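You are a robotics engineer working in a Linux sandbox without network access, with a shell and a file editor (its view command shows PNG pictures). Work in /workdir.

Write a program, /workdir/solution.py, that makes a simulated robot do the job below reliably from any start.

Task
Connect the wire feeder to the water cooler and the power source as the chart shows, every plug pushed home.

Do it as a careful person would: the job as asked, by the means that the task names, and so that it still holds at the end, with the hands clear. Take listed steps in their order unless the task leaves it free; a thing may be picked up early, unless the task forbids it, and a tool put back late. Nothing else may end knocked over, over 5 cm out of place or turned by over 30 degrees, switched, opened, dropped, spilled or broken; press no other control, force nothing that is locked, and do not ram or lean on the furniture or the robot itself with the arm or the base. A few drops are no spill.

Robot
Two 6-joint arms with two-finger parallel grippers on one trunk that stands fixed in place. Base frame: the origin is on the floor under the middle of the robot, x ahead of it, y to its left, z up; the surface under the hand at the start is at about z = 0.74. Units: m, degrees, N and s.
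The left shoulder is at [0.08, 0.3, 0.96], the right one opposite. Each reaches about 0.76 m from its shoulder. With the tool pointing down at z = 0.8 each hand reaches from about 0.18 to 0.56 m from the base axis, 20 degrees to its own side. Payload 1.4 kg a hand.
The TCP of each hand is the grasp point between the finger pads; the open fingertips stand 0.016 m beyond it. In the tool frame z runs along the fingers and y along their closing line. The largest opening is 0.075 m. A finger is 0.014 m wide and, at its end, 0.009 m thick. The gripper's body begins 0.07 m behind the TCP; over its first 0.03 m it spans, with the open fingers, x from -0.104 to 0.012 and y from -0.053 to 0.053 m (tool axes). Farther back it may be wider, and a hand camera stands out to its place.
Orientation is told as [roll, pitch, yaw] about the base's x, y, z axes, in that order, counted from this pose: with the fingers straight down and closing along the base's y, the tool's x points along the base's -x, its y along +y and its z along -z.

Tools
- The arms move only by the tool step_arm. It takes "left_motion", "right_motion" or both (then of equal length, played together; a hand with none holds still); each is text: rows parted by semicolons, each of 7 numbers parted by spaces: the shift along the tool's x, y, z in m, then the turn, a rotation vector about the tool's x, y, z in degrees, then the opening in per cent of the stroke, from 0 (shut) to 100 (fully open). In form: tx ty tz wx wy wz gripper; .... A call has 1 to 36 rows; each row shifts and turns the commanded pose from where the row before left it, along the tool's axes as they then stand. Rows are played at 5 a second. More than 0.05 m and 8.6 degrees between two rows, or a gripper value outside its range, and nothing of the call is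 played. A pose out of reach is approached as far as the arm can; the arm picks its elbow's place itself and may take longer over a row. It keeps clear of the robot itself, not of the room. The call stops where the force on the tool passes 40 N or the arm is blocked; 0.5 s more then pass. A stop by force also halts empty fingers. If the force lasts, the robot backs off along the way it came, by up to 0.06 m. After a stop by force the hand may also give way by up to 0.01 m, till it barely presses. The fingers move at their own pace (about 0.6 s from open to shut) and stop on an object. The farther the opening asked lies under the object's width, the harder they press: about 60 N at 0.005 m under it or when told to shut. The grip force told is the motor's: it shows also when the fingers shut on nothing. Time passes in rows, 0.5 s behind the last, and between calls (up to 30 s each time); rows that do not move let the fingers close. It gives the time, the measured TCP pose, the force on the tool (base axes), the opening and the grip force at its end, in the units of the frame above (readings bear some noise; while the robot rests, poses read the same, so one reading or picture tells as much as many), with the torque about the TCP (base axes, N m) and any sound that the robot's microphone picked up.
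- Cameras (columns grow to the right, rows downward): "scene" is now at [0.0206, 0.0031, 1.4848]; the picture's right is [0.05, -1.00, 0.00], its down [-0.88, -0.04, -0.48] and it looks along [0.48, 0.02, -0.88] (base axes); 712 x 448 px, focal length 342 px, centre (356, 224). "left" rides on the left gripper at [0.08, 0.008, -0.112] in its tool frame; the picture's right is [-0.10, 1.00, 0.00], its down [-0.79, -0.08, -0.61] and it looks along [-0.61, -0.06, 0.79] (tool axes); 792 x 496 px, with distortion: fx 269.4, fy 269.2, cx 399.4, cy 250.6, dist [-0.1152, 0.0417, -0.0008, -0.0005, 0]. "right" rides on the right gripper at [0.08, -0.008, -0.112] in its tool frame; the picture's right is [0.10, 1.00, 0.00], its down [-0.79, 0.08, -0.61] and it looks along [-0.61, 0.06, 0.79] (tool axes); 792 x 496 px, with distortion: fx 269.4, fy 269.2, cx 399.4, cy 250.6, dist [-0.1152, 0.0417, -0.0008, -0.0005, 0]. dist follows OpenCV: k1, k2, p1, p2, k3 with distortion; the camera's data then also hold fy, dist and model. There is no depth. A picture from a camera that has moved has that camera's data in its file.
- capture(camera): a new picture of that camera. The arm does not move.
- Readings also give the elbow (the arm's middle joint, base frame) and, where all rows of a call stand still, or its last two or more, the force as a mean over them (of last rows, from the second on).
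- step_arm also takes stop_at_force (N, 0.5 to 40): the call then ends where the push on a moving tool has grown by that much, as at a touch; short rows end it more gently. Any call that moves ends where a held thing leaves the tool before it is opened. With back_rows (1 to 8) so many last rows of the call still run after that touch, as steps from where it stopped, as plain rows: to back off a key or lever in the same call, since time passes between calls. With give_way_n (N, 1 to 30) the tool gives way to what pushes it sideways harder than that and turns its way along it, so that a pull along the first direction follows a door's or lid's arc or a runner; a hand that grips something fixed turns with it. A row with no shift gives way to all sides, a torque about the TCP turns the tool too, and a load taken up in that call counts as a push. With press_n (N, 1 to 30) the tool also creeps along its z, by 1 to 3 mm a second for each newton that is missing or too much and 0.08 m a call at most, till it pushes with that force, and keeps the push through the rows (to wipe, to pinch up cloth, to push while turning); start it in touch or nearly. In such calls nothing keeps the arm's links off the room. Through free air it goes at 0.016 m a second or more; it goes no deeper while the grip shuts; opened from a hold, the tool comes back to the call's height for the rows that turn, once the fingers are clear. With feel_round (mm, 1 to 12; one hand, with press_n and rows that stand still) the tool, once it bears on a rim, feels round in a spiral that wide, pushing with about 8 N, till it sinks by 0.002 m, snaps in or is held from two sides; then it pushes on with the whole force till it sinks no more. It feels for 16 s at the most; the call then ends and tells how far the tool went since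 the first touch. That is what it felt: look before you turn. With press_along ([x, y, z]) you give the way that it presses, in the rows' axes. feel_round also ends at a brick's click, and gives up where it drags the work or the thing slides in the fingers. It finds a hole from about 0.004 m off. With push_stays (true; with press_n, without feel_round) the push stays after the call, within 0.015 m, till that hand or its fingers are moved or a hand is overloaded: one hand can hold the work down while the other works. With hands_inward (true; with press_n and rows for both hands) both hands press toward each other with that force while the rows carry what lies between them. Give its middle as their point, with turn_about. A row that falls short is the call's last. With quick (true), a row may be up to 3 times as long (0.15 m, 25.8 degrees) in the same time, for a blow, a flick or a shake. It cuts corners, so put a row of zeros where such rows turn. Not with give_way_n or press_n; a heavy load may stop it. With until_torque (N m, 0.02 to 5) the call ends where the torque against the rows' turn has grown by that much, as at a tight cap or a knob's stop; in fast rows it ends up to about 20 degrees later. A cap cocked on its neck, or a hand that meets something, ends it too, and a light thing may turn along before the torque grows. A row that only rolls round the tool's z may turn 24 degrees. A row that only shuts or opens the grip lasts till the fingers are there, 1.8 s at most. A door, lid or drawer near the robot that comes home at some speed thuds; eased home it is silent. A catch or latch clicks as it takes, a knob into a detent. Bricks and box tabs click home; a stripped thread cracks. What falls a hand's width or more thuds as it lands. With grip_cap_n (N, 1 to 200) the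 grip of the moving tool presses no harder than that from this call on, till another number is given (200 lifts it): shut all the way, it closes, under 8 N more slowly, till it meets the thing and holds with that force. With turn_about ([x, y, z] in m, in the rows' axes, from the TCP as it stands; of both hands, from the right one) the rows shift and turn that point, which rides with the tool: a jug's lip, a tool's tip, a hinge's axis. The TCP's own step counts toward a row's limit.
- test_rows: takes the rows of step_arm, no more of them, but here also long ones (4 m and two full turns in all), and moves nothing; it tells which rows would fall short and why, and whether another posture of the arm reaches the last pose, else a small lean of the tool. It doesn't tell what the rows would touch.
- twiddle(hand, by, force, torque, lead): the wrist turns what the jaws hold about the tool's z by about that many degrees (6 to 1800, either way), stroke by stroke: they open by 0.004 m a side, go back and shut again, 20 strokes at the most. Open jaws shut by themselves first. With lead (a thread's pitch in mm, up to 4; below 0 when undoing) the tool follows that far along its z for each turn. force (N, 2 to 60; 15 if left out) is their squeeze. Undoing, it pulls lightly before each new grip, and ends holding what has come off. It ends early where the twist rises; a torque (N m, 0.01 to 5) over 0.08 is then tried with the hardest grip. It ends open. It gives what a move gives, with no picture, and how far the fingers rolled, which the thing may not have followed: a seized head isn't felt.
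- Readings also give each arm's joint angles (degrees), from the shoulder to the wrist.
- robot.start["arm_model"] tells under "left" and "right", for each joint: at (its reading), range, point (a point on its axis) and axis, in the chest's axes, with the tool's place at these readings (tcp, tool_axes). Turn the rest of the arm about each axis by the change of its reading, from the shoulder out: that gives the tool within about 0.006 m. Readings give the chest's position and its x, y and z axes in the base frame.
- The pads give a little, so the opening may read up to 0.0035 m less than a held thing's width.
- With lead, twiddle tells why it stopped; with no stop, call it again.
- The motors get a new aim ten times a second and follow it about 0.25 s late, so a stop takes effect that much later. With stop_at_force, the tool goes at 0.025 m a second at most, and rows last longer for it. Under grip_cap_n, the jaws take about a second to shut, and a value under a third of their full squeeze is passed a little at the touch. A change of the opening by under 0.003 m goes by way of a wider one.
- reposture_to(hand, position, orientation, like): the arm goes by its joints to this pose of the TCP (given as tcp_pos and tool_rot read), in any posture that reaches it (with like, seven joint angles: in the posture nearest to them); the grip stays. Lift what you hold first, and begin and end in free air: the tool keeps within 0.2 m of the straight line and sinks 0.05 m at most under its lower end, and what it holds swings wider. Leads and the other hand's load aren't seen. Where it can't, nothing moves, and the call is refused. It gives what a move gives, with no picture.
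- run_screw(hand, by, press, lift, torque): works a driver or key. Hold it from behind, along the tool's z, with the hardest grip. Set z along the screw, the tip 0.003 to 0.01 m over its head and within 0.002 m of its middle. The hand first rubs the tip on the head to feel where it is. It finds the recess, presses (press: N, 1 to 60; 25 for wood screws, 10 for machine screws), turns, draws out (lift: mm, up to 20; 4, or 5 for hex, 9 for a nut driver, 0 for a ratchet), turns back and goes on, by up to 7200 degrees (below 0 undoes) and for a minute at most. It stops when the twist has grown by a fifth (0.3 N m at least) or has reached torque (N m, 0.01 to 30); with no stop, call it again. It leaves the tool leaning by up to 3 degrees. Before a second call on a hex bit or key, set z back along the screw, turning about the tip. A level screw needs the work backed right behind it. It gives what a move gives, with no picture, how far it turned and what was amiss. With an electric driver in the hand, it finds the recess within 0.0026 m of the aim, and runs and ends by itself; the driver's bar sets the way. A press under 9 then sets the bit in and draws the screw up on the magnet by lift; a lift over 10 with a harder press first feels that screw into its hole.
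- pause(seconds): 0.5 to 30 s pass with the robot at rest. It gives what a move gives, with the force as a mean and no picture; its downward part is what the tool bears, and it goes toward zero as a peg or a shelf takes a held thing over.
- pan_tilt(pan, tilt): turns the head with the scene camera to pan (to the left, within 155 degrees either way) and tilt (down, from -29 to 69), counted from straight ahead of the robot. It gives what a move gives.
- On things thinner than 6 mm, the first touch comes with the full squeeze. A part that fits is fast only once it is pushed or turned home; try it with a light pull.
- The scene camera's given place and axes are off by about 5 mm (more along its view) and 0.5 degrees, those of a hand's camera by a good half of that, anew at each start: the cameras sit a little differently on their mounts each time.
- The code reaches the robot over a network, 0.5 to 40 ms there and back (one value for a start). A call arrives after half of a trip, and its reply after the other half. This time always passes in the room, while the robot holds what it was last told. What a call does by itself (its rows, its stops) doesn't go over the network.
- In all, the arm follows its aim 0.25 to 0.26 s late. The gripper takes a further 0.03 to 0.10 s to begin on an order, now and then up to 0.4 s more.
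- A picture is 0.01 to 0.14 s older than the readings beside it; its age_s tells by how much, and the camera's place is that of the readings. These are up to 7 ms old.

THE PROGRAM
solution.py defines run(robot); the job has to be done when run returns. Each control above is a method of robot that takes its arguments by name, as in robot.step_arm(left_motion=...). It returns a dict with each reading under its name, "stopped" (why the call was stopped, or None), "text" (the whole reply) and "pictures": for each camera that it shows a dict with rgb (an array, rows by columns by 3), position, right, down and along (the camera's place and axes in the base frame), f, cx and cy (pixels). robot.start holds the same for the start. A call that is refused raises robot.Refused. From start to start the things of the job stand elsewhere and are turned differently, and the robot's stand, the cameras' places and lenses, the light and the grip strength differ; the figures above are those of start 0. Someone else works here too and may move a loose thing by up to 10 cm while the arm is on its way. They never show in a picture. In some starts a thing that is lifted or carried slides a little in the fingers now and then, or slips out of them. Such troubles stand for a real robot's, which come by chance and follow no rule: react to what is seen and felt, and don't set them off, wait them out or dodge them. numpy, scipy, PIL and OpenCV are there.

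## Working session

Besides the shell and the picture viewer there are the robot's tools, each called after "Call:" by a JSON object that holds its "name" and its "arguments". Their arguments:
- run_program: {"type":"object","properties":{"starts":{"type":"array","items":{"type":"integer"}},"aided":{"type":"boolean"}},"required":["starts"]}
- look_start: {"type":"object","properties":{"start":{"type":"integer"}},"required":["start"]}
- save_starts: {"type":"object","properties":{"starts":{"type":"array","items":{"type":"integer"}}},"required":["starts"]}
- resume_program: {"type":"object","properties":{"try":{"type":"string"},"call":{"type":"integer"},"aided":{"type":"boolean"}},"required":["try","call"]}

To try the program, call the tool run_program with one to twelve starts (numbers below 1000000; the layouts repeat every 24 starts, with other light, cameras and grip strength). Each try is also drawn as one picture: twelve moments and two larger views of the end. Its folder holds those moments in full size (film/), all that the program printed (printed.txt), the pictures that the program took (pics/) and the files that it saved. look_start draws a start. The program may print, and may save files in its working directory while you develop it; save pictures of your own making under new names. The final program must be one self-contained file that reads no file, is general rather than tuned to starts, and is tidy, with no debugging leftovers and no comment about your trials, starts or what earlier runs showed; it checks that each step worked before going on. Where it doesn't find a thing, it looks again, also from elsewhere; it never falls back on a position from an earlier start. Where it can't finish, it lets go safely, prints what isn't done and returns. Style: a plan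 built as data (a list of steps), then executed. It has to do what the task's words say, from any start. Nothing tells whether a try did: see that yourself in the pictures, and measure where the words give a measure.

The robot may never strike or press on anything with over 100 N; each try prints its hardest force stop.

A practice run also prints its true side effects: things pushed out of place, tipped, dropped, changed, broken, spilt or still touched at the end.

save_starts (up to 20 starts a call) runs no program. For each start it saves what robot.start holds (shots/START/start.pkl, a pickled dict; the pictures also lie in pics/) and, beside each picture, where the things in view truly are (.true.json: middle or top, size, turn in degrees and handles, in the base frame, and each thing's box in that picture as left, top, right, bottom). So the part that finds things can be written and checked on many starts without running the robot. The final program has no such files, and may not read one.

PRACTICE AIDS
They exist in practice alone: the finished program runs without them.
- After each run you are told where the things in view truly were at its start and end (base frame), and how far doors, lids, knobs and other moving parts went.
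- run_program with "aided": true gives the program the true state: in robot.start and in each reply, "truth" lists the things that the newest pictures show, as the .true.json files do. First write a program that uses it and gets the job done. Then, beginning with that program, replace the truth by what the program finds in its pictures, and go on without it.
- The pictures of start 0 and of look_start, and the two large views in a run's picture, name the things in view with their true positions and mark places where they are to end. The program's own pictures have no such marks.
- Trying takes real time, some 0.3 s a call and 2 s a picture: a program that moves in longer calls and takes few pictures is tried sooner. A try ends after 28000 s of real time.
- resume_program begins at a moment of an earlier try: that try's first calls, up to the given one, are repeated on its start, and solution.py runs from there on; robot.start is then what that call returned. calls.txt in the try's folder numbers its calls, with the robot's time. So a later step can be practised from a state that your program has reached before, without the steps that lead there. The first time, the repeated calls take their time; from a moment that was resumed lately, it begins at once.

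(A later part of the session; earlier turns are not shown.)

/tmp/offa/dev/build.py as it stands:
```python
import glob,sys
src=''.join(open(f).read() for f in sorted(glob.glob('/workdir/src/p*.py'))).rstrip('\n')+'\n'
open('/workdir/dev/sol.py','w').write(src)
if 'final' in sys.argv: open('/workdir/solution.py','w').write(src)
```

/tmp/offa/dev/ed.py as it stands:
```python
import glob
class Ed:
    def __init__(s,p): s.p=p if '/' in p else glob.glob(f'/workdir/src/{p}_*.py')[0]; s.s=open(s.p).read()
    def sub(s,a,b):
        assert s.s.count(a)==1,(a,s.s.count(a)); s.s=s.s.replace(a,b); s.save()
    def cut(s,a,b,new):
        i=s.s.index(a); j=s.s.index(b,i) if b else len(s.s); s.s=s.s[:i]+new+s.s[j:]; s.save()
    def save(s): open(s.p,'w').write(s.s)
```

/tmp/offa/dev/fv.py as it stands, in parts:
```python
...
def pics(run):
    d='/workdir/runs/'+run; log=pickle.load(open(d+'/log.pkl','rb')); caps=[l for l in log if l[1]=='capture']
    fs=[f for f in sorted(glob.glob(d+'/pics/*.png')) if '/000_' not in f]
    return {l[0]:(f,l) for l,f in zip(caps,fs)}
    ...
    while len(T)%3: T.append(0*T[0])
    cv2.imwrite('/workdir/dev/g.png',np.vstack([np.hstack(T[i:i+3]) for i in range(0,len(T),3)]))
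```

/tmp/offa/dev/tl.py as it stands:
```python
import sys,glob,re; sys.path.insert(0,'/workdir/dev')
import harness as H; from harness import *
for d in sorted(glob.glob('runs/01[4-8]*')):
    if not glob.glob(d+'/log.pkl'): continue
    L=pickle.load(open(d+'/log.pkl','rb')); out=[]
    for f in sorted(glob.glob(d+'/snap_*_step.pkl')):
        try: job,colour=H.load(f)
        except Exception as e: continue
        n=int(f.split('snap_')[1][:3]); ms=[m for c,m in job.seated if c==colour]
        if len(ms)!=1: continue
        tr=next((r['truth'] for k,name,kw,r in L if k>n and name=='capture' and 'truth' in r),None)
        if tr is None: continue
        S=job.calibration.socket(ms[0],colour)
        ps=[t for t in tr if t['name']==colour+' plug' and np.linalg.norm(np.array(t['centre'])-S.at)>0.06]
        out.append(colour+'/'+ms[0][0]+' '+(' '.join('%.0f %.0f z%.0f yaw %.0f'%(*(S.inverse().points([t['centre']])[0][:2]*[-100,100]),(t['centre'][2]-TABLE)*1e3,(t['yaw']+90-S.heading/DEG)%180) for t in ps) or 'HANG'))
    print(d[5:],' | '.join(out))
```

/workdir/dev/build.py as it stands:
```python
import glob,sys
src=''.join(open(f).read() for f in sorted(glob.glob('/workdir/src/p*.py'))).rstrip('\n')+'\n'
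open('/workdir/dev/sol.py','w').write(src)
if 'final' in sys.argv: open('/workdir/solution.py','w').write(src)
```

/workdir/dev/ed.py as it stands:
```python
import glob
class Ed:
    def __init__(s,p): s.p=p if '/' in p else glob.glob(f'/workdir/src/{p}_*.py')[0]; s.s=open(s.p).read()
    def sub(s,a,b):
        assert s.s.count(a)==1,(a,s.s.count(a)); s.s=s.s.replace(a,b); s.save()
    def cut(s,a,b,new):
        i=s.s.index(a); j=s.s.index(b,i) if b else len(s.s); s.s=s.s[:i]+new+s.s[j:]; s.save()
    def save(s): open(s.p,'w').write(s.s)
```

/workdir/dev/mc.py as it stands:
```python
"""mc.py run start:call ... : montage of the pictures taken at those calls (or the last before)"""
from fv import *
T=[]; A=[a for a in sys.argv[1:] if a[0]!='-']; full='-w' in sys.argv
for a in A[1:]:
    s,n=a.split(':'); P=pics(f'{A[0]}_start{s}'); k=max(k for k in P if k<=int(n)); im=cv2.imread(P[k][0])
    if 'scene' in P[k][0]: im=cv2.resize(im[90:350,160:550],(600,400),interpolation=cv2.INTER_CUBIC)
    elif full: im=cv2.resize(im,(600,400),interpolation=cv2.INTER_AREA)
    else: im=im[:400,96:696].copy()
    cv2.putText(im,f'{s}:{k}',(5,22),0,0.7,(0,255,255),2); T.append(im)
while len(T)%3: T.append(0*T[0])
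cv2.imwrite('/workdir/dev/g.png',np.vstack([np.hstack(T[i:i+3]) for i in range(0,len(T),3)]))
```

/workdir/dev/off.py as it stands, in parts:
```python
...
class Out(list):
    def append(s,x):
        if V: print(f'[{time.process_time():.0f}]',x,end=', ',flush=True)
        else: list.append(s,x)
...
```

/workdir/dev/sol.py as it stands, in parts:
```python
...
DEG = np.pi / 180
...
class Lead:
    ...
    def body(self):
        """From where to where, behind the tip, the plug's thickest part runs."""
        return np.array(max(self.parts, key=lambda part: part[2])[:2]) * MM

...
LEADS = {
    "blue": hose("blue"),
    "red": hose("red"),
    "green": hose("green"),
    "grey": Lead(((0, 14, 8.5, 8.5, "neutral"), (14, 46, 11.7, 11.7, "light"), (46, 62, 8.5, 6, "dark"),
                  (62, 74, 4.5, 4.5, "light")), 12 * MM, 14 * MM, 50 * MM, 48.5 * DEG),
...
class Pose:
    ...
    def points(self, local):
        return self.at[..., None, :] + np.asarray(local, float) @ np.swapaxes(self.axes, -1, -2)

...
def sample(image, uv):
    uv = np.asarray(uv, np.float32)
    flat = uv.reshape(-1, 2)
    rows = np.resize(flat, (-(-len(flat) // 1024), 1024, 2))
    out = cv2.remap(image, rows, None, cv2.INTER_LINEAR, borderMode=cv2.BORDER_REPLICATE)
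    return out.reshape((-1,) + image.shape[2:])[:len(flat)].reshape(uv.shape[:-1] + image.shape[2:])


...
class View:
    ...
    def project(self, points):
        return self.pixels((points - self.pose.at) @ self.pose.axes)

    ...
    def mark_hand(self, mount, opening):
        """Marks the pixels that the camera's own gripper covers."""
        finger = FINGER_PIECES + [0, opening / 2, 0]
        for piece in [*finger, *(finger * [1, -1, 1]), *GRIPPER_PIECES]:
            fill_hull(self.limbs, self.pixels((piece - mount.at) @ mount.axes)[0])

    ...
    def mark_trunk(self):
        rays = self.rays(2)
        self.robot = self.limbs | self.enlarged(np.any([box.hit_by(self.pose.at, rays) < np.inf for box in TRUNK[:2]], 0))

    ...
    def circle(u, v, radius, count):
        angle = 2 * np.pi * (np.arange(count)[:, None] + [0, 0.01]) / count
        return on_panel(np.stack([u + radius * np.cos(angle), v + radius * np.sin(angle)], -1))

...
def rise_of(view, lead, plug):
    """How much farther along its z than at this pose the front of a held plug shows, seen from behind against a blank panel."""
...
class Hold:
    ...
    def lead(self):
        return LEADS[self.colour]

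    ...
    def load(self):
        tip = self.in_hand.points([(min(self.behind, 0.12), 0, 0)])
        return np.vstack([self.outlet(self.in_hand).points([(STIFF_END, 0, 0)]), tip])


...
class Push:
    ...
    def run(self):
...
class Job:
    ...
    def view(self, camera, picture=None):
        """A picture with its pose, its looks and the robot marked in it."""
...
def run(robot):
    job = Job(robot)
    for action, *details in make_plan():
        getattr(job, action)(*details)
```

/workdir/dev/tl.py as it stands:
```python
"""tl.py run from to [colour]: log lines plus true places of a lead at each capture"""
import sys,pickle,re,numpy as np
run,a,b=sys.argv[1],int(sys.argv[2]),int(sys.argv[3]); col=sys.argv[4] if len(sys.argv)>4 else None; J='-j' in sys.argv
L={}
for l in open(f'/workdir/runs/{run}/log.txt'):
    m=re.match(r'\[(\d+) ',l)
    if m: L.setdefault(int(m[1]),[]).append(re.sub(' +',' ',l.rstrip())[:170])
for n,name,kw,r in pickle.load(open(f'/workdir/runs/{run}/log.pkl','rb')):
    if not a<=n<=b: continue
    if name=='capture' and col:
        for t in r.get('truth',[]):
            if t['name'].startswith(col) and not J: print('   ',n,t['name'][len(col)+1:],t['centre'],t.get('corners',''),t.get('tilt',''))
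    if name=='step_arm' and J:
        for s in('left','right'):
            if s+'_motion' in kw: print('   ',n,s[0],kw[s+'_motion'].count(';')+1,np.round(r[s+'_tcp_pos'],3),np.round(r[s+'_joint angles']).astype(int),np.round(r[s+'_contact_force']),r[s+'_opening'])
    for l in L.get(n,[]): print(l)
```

```bash
cd /workdir/dev && cat fv.py; cat > rs.py <<'E'
"""rs.py [-p] run_glob: rise measure vs truth; -p draws"""
from fv import *
import glob,pickle,sys,sol
T=[]; E=[]
A=[a for a in sys.argv[1:] if a[0]!='-']
for f in sorted(glob.glob(f'/workdir/runs/{A[0]}/rise_*.pkl')):
    d=pickle.load(open(f,'rb'))
    if len(d)!=8: continue
    colour,plug,pose,cam,mount,opening,r,t=d; lead=LEADS[colour]; run=f.split('/')[-2]; n=int(f[-7:-4])
    P=pics(run); k=max(k for k in P if k<=n); v=getview(P[k]); v.pose=pose; v.mark_hand(mount[cam],opening[cam]); v.mark_trunk()
    r2=sol.rise_of(v,lead,plug); tr=None
    if t:
        e=(np.array(t['centre'])-(plug.at-plug.ahead*lead.length/2))@plug.axes; tr=(e[2]*1e3,t['tilt'])
    print(run,n,colour,cam,'was %.1f now %.1f'%(r*1e3,r2*1e3),'true z %.1f tilt %d'%tr if tr else '')
    if len(A)>1 and colour not in A[1:]: continue
    im=cv2.resize(v.rgb[:,:,::-1].astype(np.uint8),None,fx=4,fy=4,interpolation=cv2.INTER_CUBIC)
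    c=v.project(plug.at-lead.body[0]*plug.ahead)[0]
    for rr,col in((0,(0,255,255)),(r2,(255,0,255))):
        for a in np.linspace(-24,24,3)*DEG:
            u=v.project(plug.points([(-lead.body[0],lead.radius*np.sin(a),lead.radius*np.cos(a)+rr)]))[0][0]; cv2.circle(im,tuple(int(x) for x in (u+0.5)*4),2,col,-1)
    x,y=(c*4).astype(int); im=im[y-240:y+100,x-150:x+150].copy(); cv2.putText(im,f'{run[4:]}:{n}',(5,22),0,0.7,(0,255,255),2); T.append(im)
if '-p' in sys.argv:
    while len(T)%6: T.append(0*T[0])
    cv2.imwrite('/workdir/dev/g.png',np.vstack([np.hstack(T[i:i+6]) for i in range(0,len(T),6)]))
E
```

```text
"""fv.py run calls...: hanging fits drawn on their pictures"""
import sys; sys.path.insert(0,'/workdir/dev')
import glob,json,pickle,sol
from sol import *
from PIL import Image
def pics(run):
    d='/workdir/runs/'+run; log=pickle.load(open(d+'/log.pkl','rb')); caps=[l for l in log if l[1]=='capture']
    fs=[f for f in sorted(glob.glob(d+'/pics/*.png')) if '/000_' not in f]
    return {l[0]:(f,l) for l,f in zip(caps,fs)}
def view(f,cam):
    j=json.load(open(f[:-3]+'json')); j['rgb']=np.array(Image.open(f).convert('RGB')); return View(cam,j)
def draw(im,v,lead,plug,col):
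    aside=unit(np.cross(plug.ahead,v.pose.at-plug.at))
    for a,b,r0,r1,_ in lead.parts:
        p=np.array([plug.at-MM*s*plug.ahead+MM*r*aside for s,r in ((a,r0),(b,r1),(b,-r1),(a,-r0))]); cv2.polylines(im,[np.rint(v.project(p)[0]).astype(np.int32)],True,col,1)
if __name__=='__main__':
    P=pics(sys.argv[1]); T=[]
    for n in map(int,sys.argv[2:]):
        colour,guess,plug,pose,cam,mount,tool=pickle.load(open(f'/workdir/runs/{sys.argv[1]}/fit_{n:03d}.pkl','rb'))[:7]
        v=view(P[n][0],cam); v.pose=pose; im=v.rgb[...,::-1].astype(np.uint8).copy()
        draw(im,v,LEADS[colour],guess,(0,255,255)); draw(im,v,LEADS[colour],plug,(255,0,255)); im=im[:,150:650].copy()
        cv2.putText(im,str(n),(5,22),0,0.7,(0,255,255),2); T.append(im)
    while len(T)%3: T.append(0*T[0])
    cv2.imwrite('/workdir/dev/g.png',np.vstack([np.hstack(T[i:i+3]) for i in range(0,len(T),3)]))
```

```bash
cd /workdir/dev && sed -i 's/v=getview(P\[k\])/v=view(P[k][0],cam)/' rs.py && python3 rs.py -p '031*'
```

```text
031_start1 81 black left was 1.2 now 1.2 true z 0.2 tilt 91
031_start1 138 black left was 5.6 now 5.6 true z 2.2 tilt 102
031_start1 169 black right was 10.0 now 10.0 true z 1.4 tilt 92
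031_start10 63 black left was 3.8 now 3.8 true z 4.5 tilt 90
031_start10 129 black left was 6.2 now 6.2 true z 3.2 tilt 101
031_start10 163 black right was 12.8 now 12.8 true z 3.6 tilt 99
031_start10 250 grey left was -0.6 now -0.6 true z 2.0 tilt 93
031_start2 107 grey left was 1.8 now 1.8 true z 0.9 tilt 91
031_start2 167 grey left was 3.6 now 3.6 true z 0.7 tilt 100
031_start2 196 grey right was -0.2 now -0.2 true z -0.4 tilt 92
031_start22 58 green left was 1.4 now 1.4 true z 0.7 tilt 91
031_start22 114 green left was -0.6 now -0.6 true z -0.5 tilt 91
031_start22 141 green right was -2.0 now -2.0 true z -2.0 tilt 88
031_start3 64 black left was 3.4 now 3.4 true z 3.0 tilt 92
031_start3 125 black left was 2.6 now 2.6 true z 0.8 tilt 95
031_start3 157 black right was 13.4 now 13.4 true z 1.8 tilt 91
031_start3 242 grey left was 0.8 now 0.8 true z 0.0 tilt 93
031_start7 63 green left was 1.6 now 1.6 true z 2.0 tilt 89
031_start7 133 green left was -0.6 now -0.6 true z -0.7 tilt 91
031_start7 164 green right was -1.8 now -1.8 true z -1.0 tilt 90
031_start7 243 grey left was -6.6 now -6.6 true z -6.9 tilt 88
031_start7 269 grey right was -4.0 now -4.0 true z -3.8 tilt 89
```

View /workdir/dev/g.png

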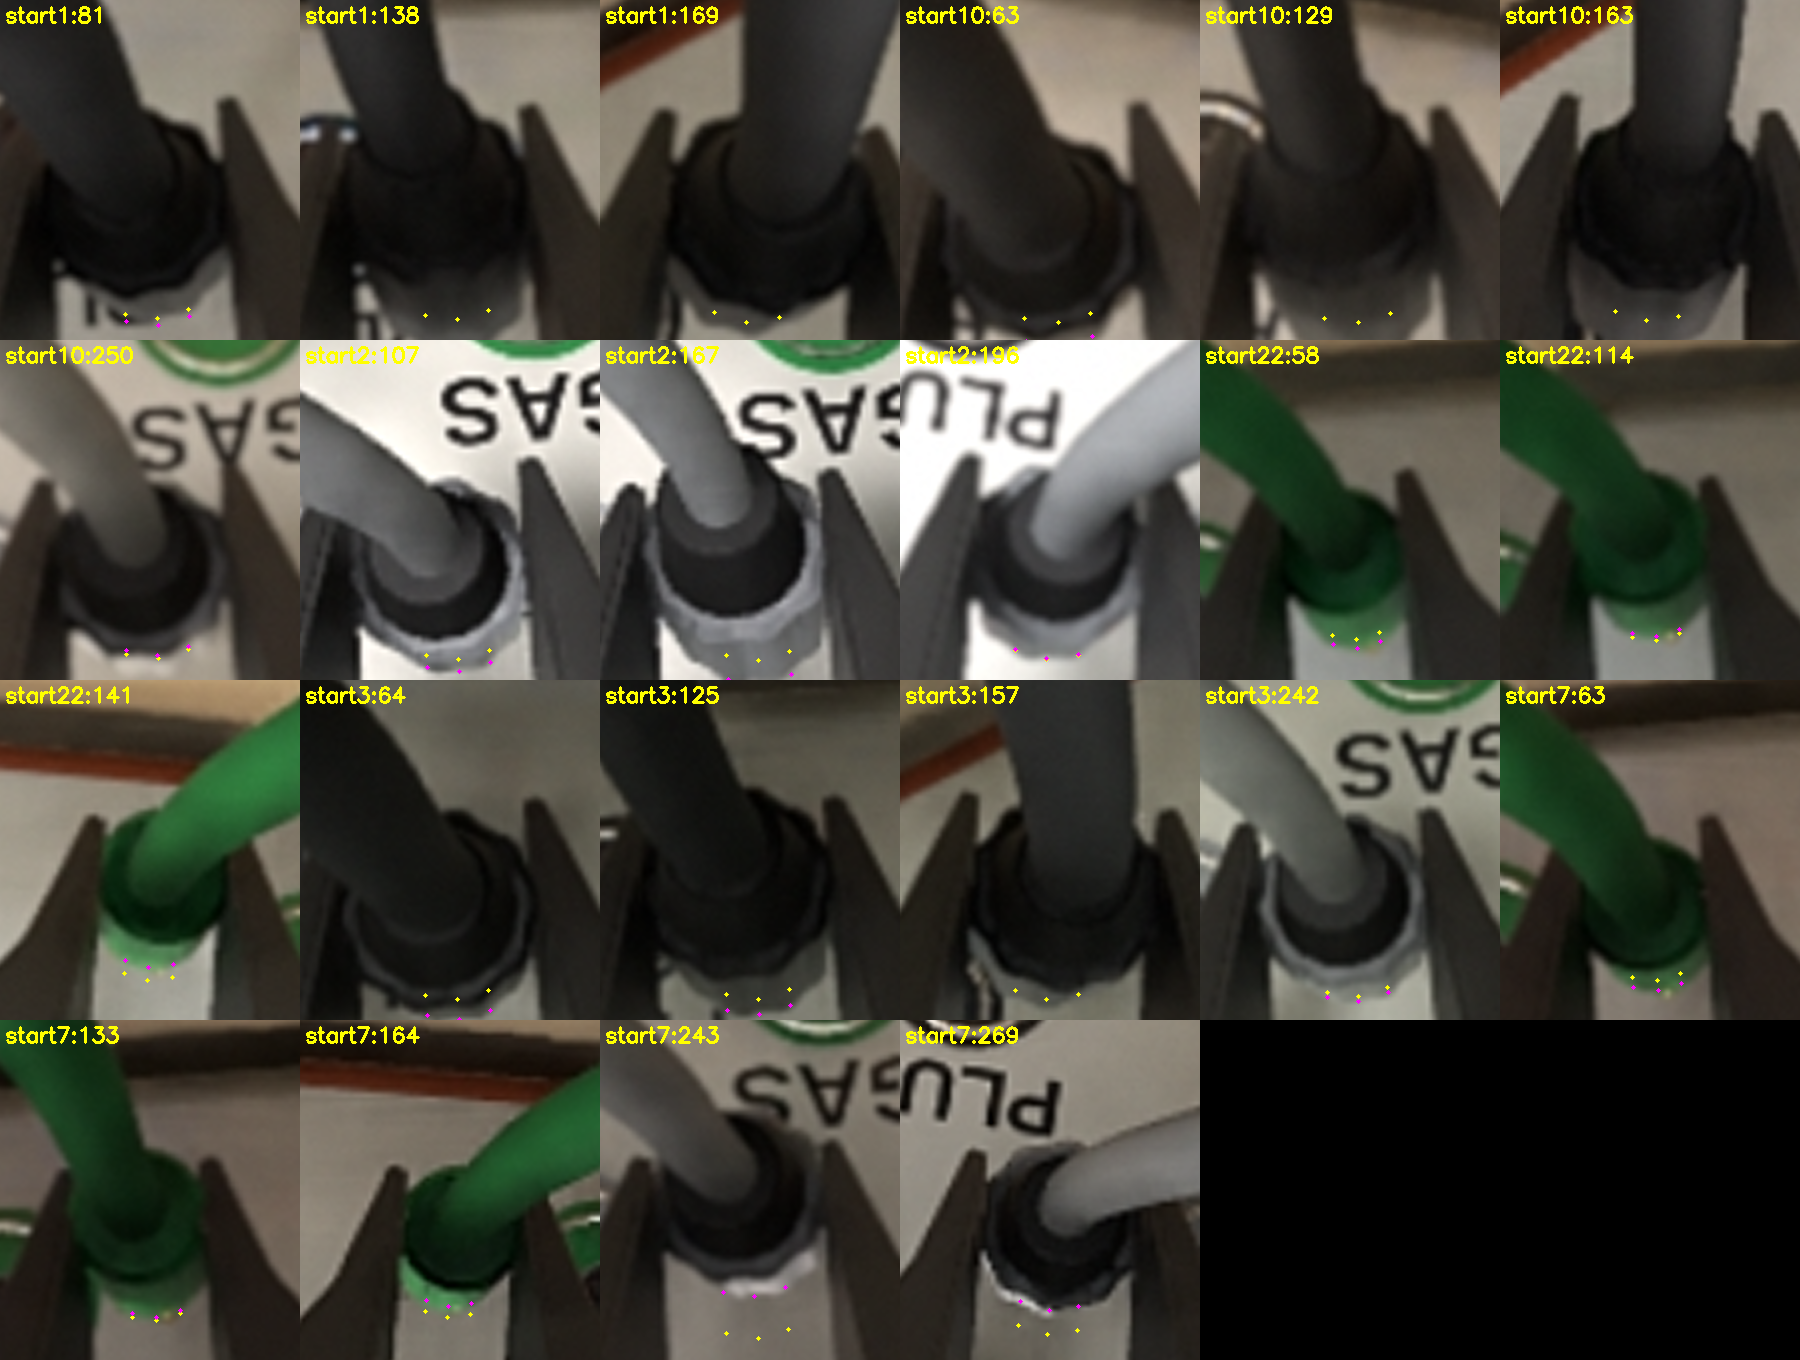

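```bash
cd /workdir/dev && sed -i 's/im=im\[y-240:y+100,x-150:x+150\]/im=im[y-60:y+280,x-150:x+150]/' rs.py && python3 rs.py -p '031*' black grey >/dev/null
```

```text
(no output)
```

View /workdir/dev/g.png

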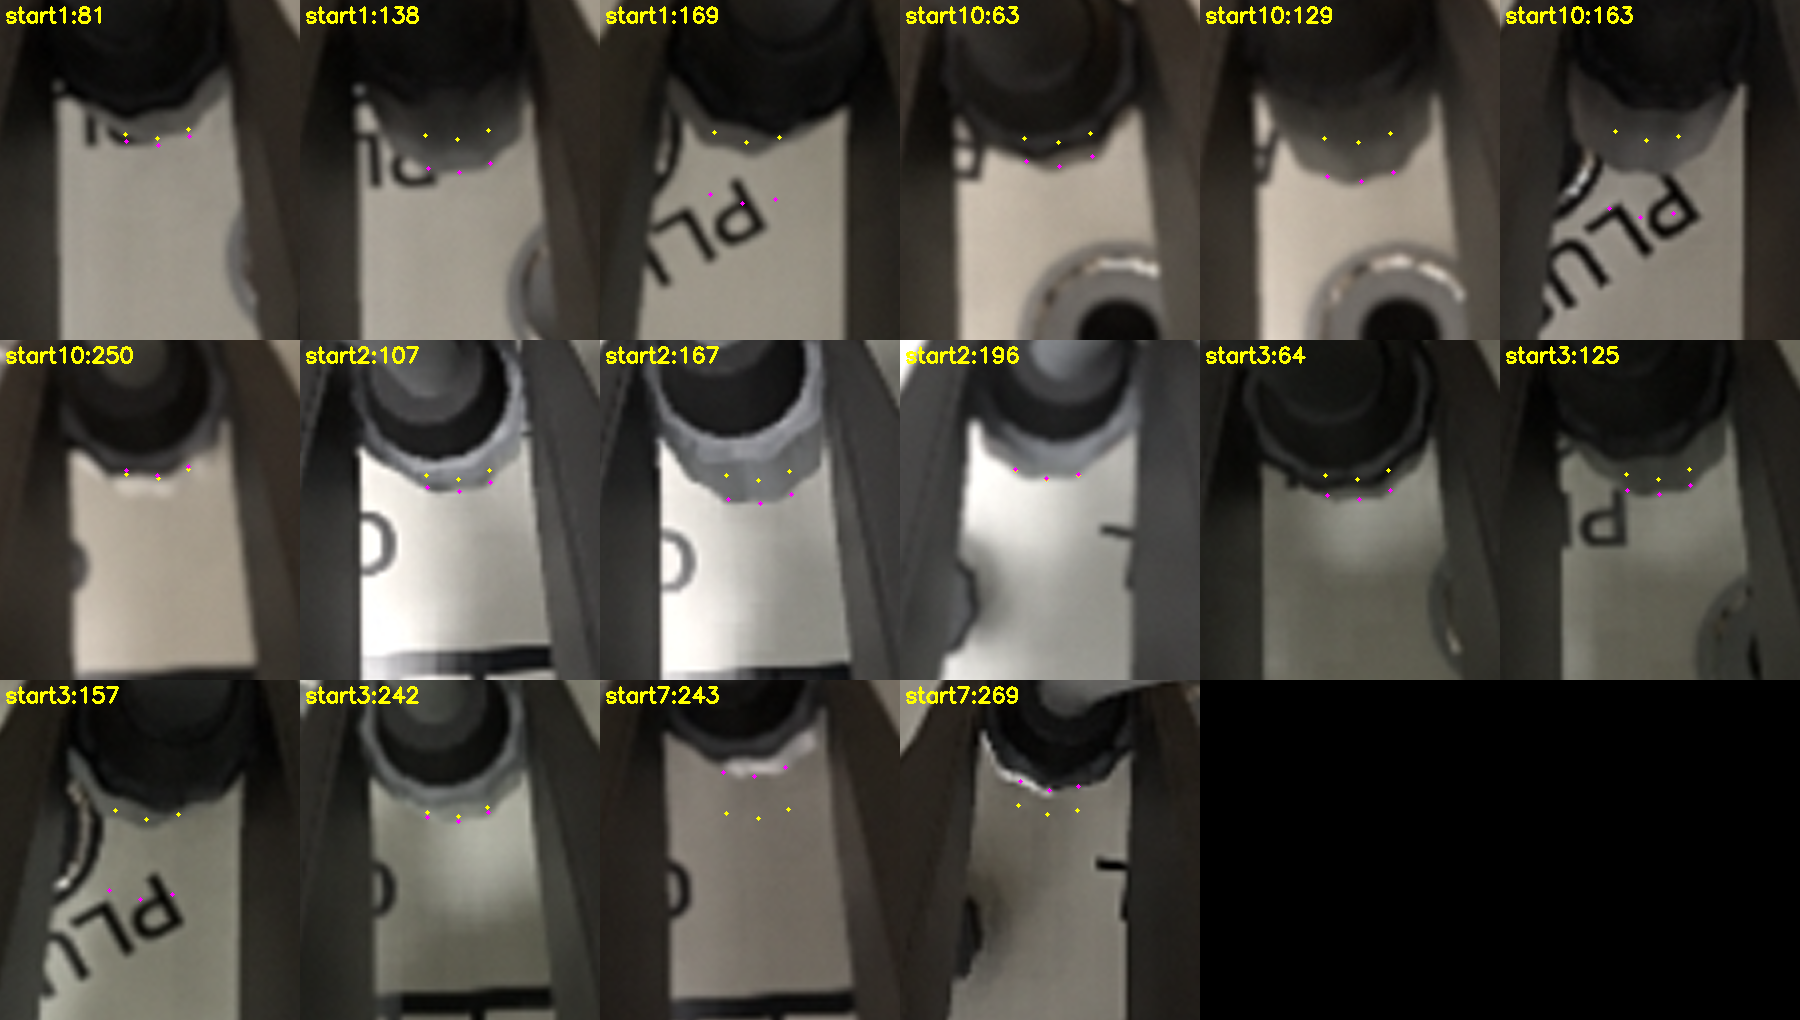

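```bash
cd /workdir && python3 - <<'E'
import sys; sys.path.insert(0,'dev')
from ed import Ed
e=Ed('p4')
e.sub('''    colours = np.log(sample(view.rgb, view.project''','''    without_print = cv2.morphologyEx(view.rgb, cv2.MORPH_CLOSE, cv2.getStructuringElement(cv2.MORPH_ELLIPSE, (7, 7)))
    colours = np.log(sample(without_print, view.project''')
e.sub("min(0.09, 0.9","min(0.05, 0.9")
E
python3 dev/build.py; cd dev; python3 rs.py '031*' | awk '{print $1,$2,$3,$6,$8,$11,$13}' | column -c 200; python3 mc.py -w 031 1:43 1:45 1:48 1:58 1:209 1:215 1:225 1:229 1:241
```

```text
bash: column: command not found
```

View /workdir/dev/g.png

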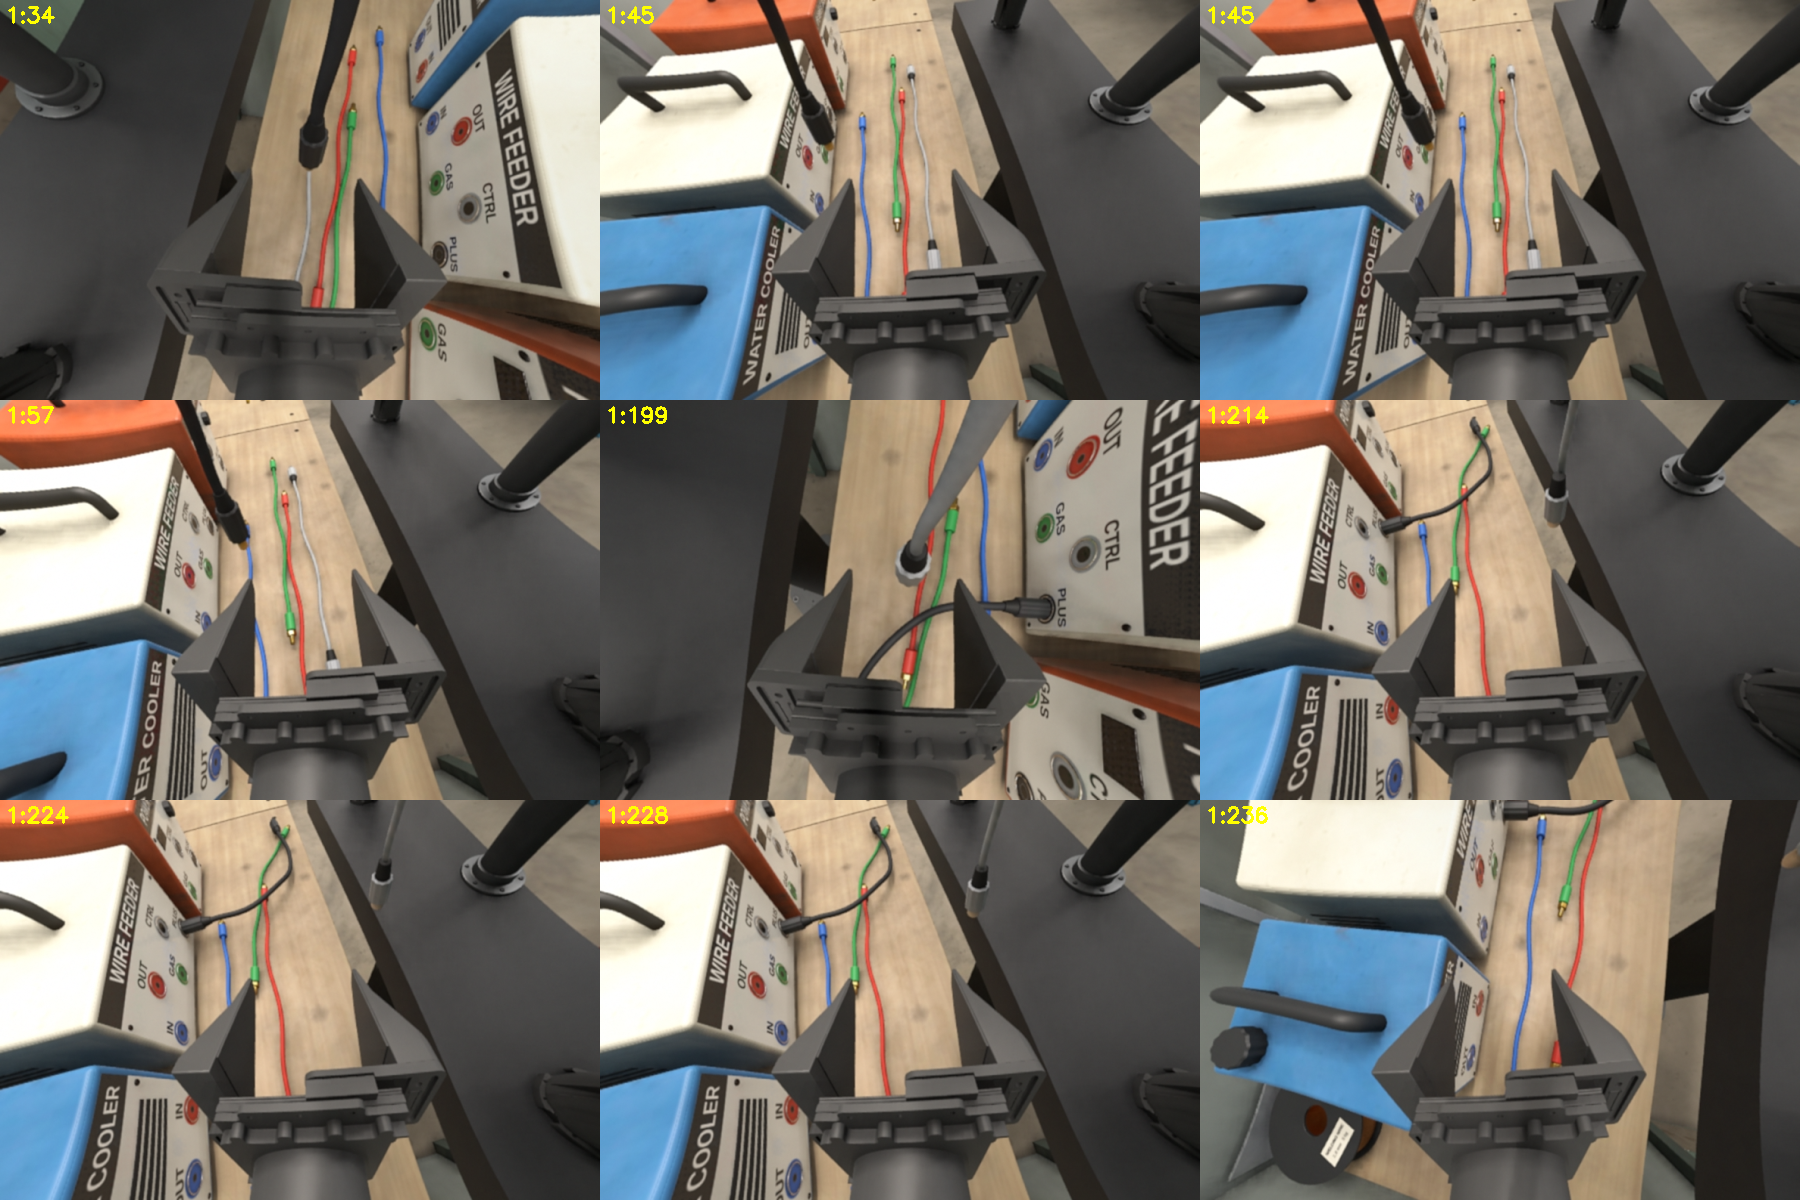

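```bash
cd /workdir/dev && python3 rs.py '031*' | awk '{printf "%s:%s %s %s>%s t%s/%s | ", substr($1,10),$2,$3,$6,$8,$11,$13}'; echo; python3 tl.py 031_start1 36 66 black | cut -c1-200 | grep -v '^ *[0-9]* lead' | head -70; python3 tl.py 031_start1 200 216 grey | cut -c1-200 | head -40
```

```text
1:81 black 1.2>1.0 t0.2/91 | 1:138 black 5.6>5.8 t2.2/102 | 1:169 black 10.0>1.6 t1.4/92 | 10:63 black 3.8>4.0 t4.5/90 | 10:129 black 6.2>6.2 t3.2/101 | 10:163 black 12.8>5.8 t3.6/99 | 10:250 grey -0.6>2.8 t2.0/93 | 2:107 grey 1.8>2.2 t0.9/91 | 2:167 grey 3.6>3.6 t0.7/100 | 2:196 grey -0.2>-0.2 t-0.4/92 | 22:58 green 1.4>1.8 t0.7/91 | 22:114 green -0.6>-0.2 t-0.5/91 | 22:141 green -2.0>-2.0 t-2.0/88 | 3:64 black 3.4>12.8 t3.0/92 | 3:125 black 2.6>13.4 t0.8/95 | 3:157 black 13.4>1.2 t1.8/91 | 3:242 grey 0.8>0.8 t0.0/93 | 7:63 green 1.6>1.6 t2.0/89 | 7:133 green -0.6>-0.6 t-0.7/91 | 7:164 green -1.8>-1.6 t-1.0/90 | 7:243 grey -6.6>-6.6 t-6.9/88 | 7:269 grey -4.0>-3.2 t-3.8/89 | 
[38 85s] shut 0.0247
[38 85s] taken 0.0247 [ 0.4 0. -1.2]
[39 87s] letgo L
[39 87s] carry L 19/+22@59 h45 dip-40 r-45 R 20/-17@-46 h42 r45
[40 91s] carry R 16/+8@-76 h68 dip-75 r75 L 14/+18@74 h22 dip45 r-30
[43 99s] take L
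    45 plug [0.44, 0.075, 0.949]  4
    45 plug [0.343, 0.053, 1.456]  149
[45 101s] fit 1 m0.03 moved [-46.5 -86.3 11.4] [1.3 2.6] tilt 2.9 b-0.9 T(31 -16.5 -23.3) tilt 4
[45 101s] fit 1 m0.24 moved [ 3.7 -111.2 -37.6] [-3.8 -3.9] tilt 5.5 b-1.9 T(-18 8.5 26.3) tilt 4
[45 101s] !! Setback: the plug does not hang where it should
[46 108s] hoist R
[46 108s] carry R 18/+11@74 h68 dip-75 r-90
[47 113s] take L
    49 plug [0.4, 0.052, 0.937]  1
    49 plug [0.325, 0.111, 1.442]  145
[49 118s] fit 1 m0.79 moved [-26. -74.4 -0.7] [ 2.5 -3. ] tilt 3.9 b0.3 T(9 -4.3 -3.8) tilt 1
    51 plug [0.4, 0.05, 0.937]  0
    51 plug [0.325, 0.111, 1.443]  145
[51 122s] fit 1 m0.75 moved [-4. 2.1 0.9] [-0.2 -2.1] tilt 2.1 b-2.6 T(13 -4.5 -5.4) tilt 0
    53 plug [0.399, 0.052, 0.937]  1
    53 plug [0.325, 0.111, 1.443]  145
[53 125s] fit 1 m0.76 moved [0.8 3.3 2.4] [ 0.9 -2.3] tilt 2.5 b-3.0 T(13 -5.0 -5.8) tilt 1
    55 plug [0.399, 0.052, 0.937]  1
    55 plug [0.325, 0.111, 1.443]  145
[55 128s] fit 1 m0.84 moved [ 9.9 -1.4 -6. ] [ 4.4 -3.3] tilt 5.6 b-0.6 T(3 -2.4 0.8) tilt 1
    57 plug [0.401, 0.048, 0.937]  1
    57 plug [0.325, 0.111, 1.443]  145
[57 132s] fit 1 m0.78 moved [-4.3 -0.3 1.8] [ 2.6 -4.6] tilt 5.4 b-2.6 T(7 -1.7 -1.4) tilt 1
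    59 plug [0.399, 0.052, 0.937]  1
    59 plug [0.325, 0.111, 1.443]  145
[59 135s] fit 1 m0.83 moved [2.1 8. 6.7] [ 3.9 -3.2] tilt 5.1 b0.0 T(5 -4.2 -2.5) tilt 1
    61 plug [0.399, 0.052, 0.937]  1
    61 plug [0.324, 0.111, 1.443]  145
[61 138s] fit 1 m0.89 moved [ 6.4 -1.6 -4.7] [ 5. -3.9] tilt 6.4 b-0.9 T(-2 -0.8 4.5) tilt 1
[61 138s] carry R 24/+13@95 h67 dip-76 r-90
    63 plug [0.343, 0.097, 0.919]  1
    63 plug [0.259, 0.128, 1.425]  145
[63 142s] fit 1 m0.87 moved [14.6 -2.3 21. ] [-2.4 -0.4] tilt 2.4 b0.8 T(-15 2.1 15.0) tilt 1
    65 plug [0.348, 0.093, 0.919]  0
    65 plug [0.258, 0.128, 1.425]  145
[65 146s] fit 1 m0.91 moved [-1.9 -4.9 -5. ] [ 0.2 -0.9] tilt 1.0 b2.2 T(-14 1.8 14.3) tilt 0
[203 377s] shut 0.0224
[203 377s] taken 0.0224 [0.4 0. 0.6]
[204 378s] letgo L
[204 378s] carry L 20/+21@59 h43 dip-20 r-45 R 21/-16@-46 h42 r45
[205 382s] carry R 20/+10@29 h66 dip-75 r-30 L 19/+14@59 h21 dip45 r-15
[208 390s] take L
    210 lead [0.236, 0.065, 1.174] [[0.209, 0.057, 1.011], [0.303, 0.081, 1.381], [0.303, 0.081, 1.381], [0.21, 0.059, 1.047]] 
    210 plug [0.207, 0.058, 0.927]  4
    210 plug [0.31, 0.084, 1.409]  164
[210 392s] fit 1 m0.09 moved [ -3.9 70.9 -35. ] [0.4 0.5] tilt 0.7 b0.4 T(-11 1.5 18.1) tilt 4
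[210 392s] fit 1 m0.87 moved [ -25.1 -139.5 130.7] [-4.4 -4.8] tilt 6.4 b-3.5 T(-19 211.5 -147.2) tilt 4
    212 lead [0.231, 0.061, 1.175] [[0.193, 0.043, 0.959], [0.303, 0.081, 1.381], [0.303, 0.081, 1.381], [0.193, 0.043, 0.959]] 
    212 plug [0.189, 0.042, 0.93]  8
    212 plug [0.31, 0.084, 1.409]  164
[212 396s] fit 1 m0.84 moved [-2.5 13.1 -0.8] [-2. -6.8] tilt 6.9 b-4.8 T(-22 215.6 -167.8) tilt 8
    214 lead [0.237, 0.064, 1.174] [[0.213, 0.053, 0.956], [0.303, 0.081, 1.381], [0.303, 0.081, 1.381], [0.213, 0.058, 1.056]] 
    214 plug [0.212, 0.053, 0.927]  3
    214 plug [0.31, 0.084, 1.409]  164
[214 400s] fit 1 m0.84 moved [ 1.1 -4. -2.3] [-4.9 -4.9] tilt 6.9 b-1.9 T(-19 202.9 -151.6) tilt 3
    216 lead [0.239, 0.068, 1.174] [[0.216, 0.065, 1.028], [0.303, 0.081, 1.381], [0.303, 0.081, 1.381], [0.216, 0.067, 1.055]] 
    216 plug [0.218, 0.07, 0.926]  4
    216 plug [0.31, 0.084, 1.409]  164
[216 403s] fit 1 m0.83 moved [ 0.6 2.3 -3.7] [ -3.5 -10.2] tilt 10.6 b-7.4 T(-31 199.0 -132.5) tilt 4
[216 403s] carry R 23/+7@27 h65 dip-75 r-28
```

```bash
cd /workdir && ls runs/031_start1/film; python3 -c "
from PIL import Image
import glob
fs=sorted(glob.glob('runs/031_start1/film/*'))
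print([ (f.split('/')[-1],Image.open(f).size) for f in fs])"; cat dev/hk.py | head -50
```

```text
00_0s.png
01_26s.png
02_50s.png
03_77s.png
04_108s.png
05_142s.png
06_180s.png
07_229s.png
08_288s.png
09_346s.png
10_431s.png
11_497s.png
[('00_0s.png', (640, 400)), ('01_26s.png', (640, 400)), ('02_50s.png', (640, 400)), ('03_77s.png', (640, 400)), ('04_108s.png', (640, 400)), ('05_142s.png', (640, 400)), ('06_180s.png', (640, 400)), ('07_229s.png', (640, 400)), ('08_288s.png', (640, 400)), ('09_346s.png', (640, 400)), ('10_431s.png', (640, 400)), ('11_497s.png', (640, 400))]
"""hk.py run start:call...: where a quasi-static cable passes each hand's camera along a logged two-hand move"""
from fv import *
import harness as H
from scipy.optimize import minimize
N=22
def rod(a,b,L,x0=None):
    h=L/N; EI=0.105**3*0.8
    if x0 is None:
        t=np.linspace(0,1,N+1)[:,None]; arm=0.75*(L-0.7*np.linalg.norm(a.at-b.at))
        x0=(a.at+t*t*(3-2*t)*(b.at-a.at)+3*t*(1-t)*arm*((1-t)*a.ahead+t*b.ahead))[1:-1]
    def f(x):
        p=np.vstack([a.at-h*a.ahead,a.at,x.reshape(-1,3),b.at,b.at-h*b.ahead]); g=np.zeros_like(p)
        c=p[2:]-2*p[1:-1]+p[:-2]; k=np.ones((len(c),1))*EI/h**3; k[[0,-1]]*=2; E=0.5*(k*c*c).sum(); g[2:]+=k*c; g[1:-1]-=2*k*c; g[:-2]+=k*c
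        d=np.diff(p[1:-1],axis=0); l=np.linalg.norm(d,axis=1); K=3000; E+=0.5*K*((l-h)**2).sum(); u=K*((l-h)/l)[:,None]*d; g[2:-1]+=u; g[1:-2]-=u
        E+=h*p[2:-2,2].sum(); g[2:-2,2]+=h
        return E*1e3,g[2:-2].ravel()*1e3
    r=minimize(f,x0.ravel(),jac=True,method='L-BFGS-B',options=dict(maxiter=1500,ftol=1e-13)); x=r.x.reshape(-1,3)
    return np.vstack([a.at,x,b.at]),x
def rows(read,text):
    out=[read]
    for r in text.split(';'):
        v=np.array(r.split(),float); out.append(out[-1].nudged(np.r_[v[:3],v[3:6]*DEG]))
    return out
def rd(r,side): return Pose(np.array(r[side+'_tcp_pos']),Rotation.from_euler('xyz',r[side+'_tool_rot'],degrees=True).as_matrix()@np.diag([-1.,1,-1]))
def passing(hold,tool,p):
    s=tool@hold.in_hand; q=s.inverse().points(p); c=s.inverse().points(tool.points([(0.085,0,-0.118)]))[0]
    if c[0]>0 or c[2]>0.05: return None
    i=np.argmax(q[:,0]<c[0])
    if i==0: return (99,-99)
    w=(c[0]-q[i-1,0])/(q[i,0]-q[i-1,0]); return tuple(np.rint((q[i-1]+w*(q[i]-q[i-1])-c)[1:]*1e3).astype(int))
if __name__=='__main__':
  for a in sys.argv[2:]:
    s,n=a.split(':'); n=int(n); d=f'/workdir/runs/{sys.argv[1]}_start{s}'; log=pickle.load(open(d+'/log.pkl','rb'))
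    job,_=H.load([f for f in sorted(glob.glob(d+'/snap_*step.pkl')) if int(f.split('snap_')[1][:3])<n][-1]); x=None; out={s:[] for s in SIDES}
    for k in (n,n+1):
        prev=[l for l in log if l[0]<k and 'left_tcp_pos' in l[3]][-1][3]; kw=[l for l in log if l[0]==k][0][2]
        if 'left_motion' not in kw or 'right_motion' not in kw: continue
        R={s:[job.calibration.true_tool(s,t) for t in rows(rd(prev,s),kw[s+'_motion'])] for s in SIDES}
        for i in range(len(R['left'])):
            o=[job.holds[s].outlet(R[s][i]@job.holds[s].in_hand) for s in SIDES]; p,x=rod(*o,job.cable,x)
            if i%2==0:
                for s,pp in zip(SIDES,(p,p[::-1])):
                    r=passing(job.holds[s],R[s][i],pp)
                    if r: out[s].append('%d,%d'%r)
        for s in SIDES: out[s].append('|')
    print(a,job.holds['left'].colour)
    for s in SIDES:
        if len(out[s])>2: print('   ',s[0],' '.join(out[s]))
```

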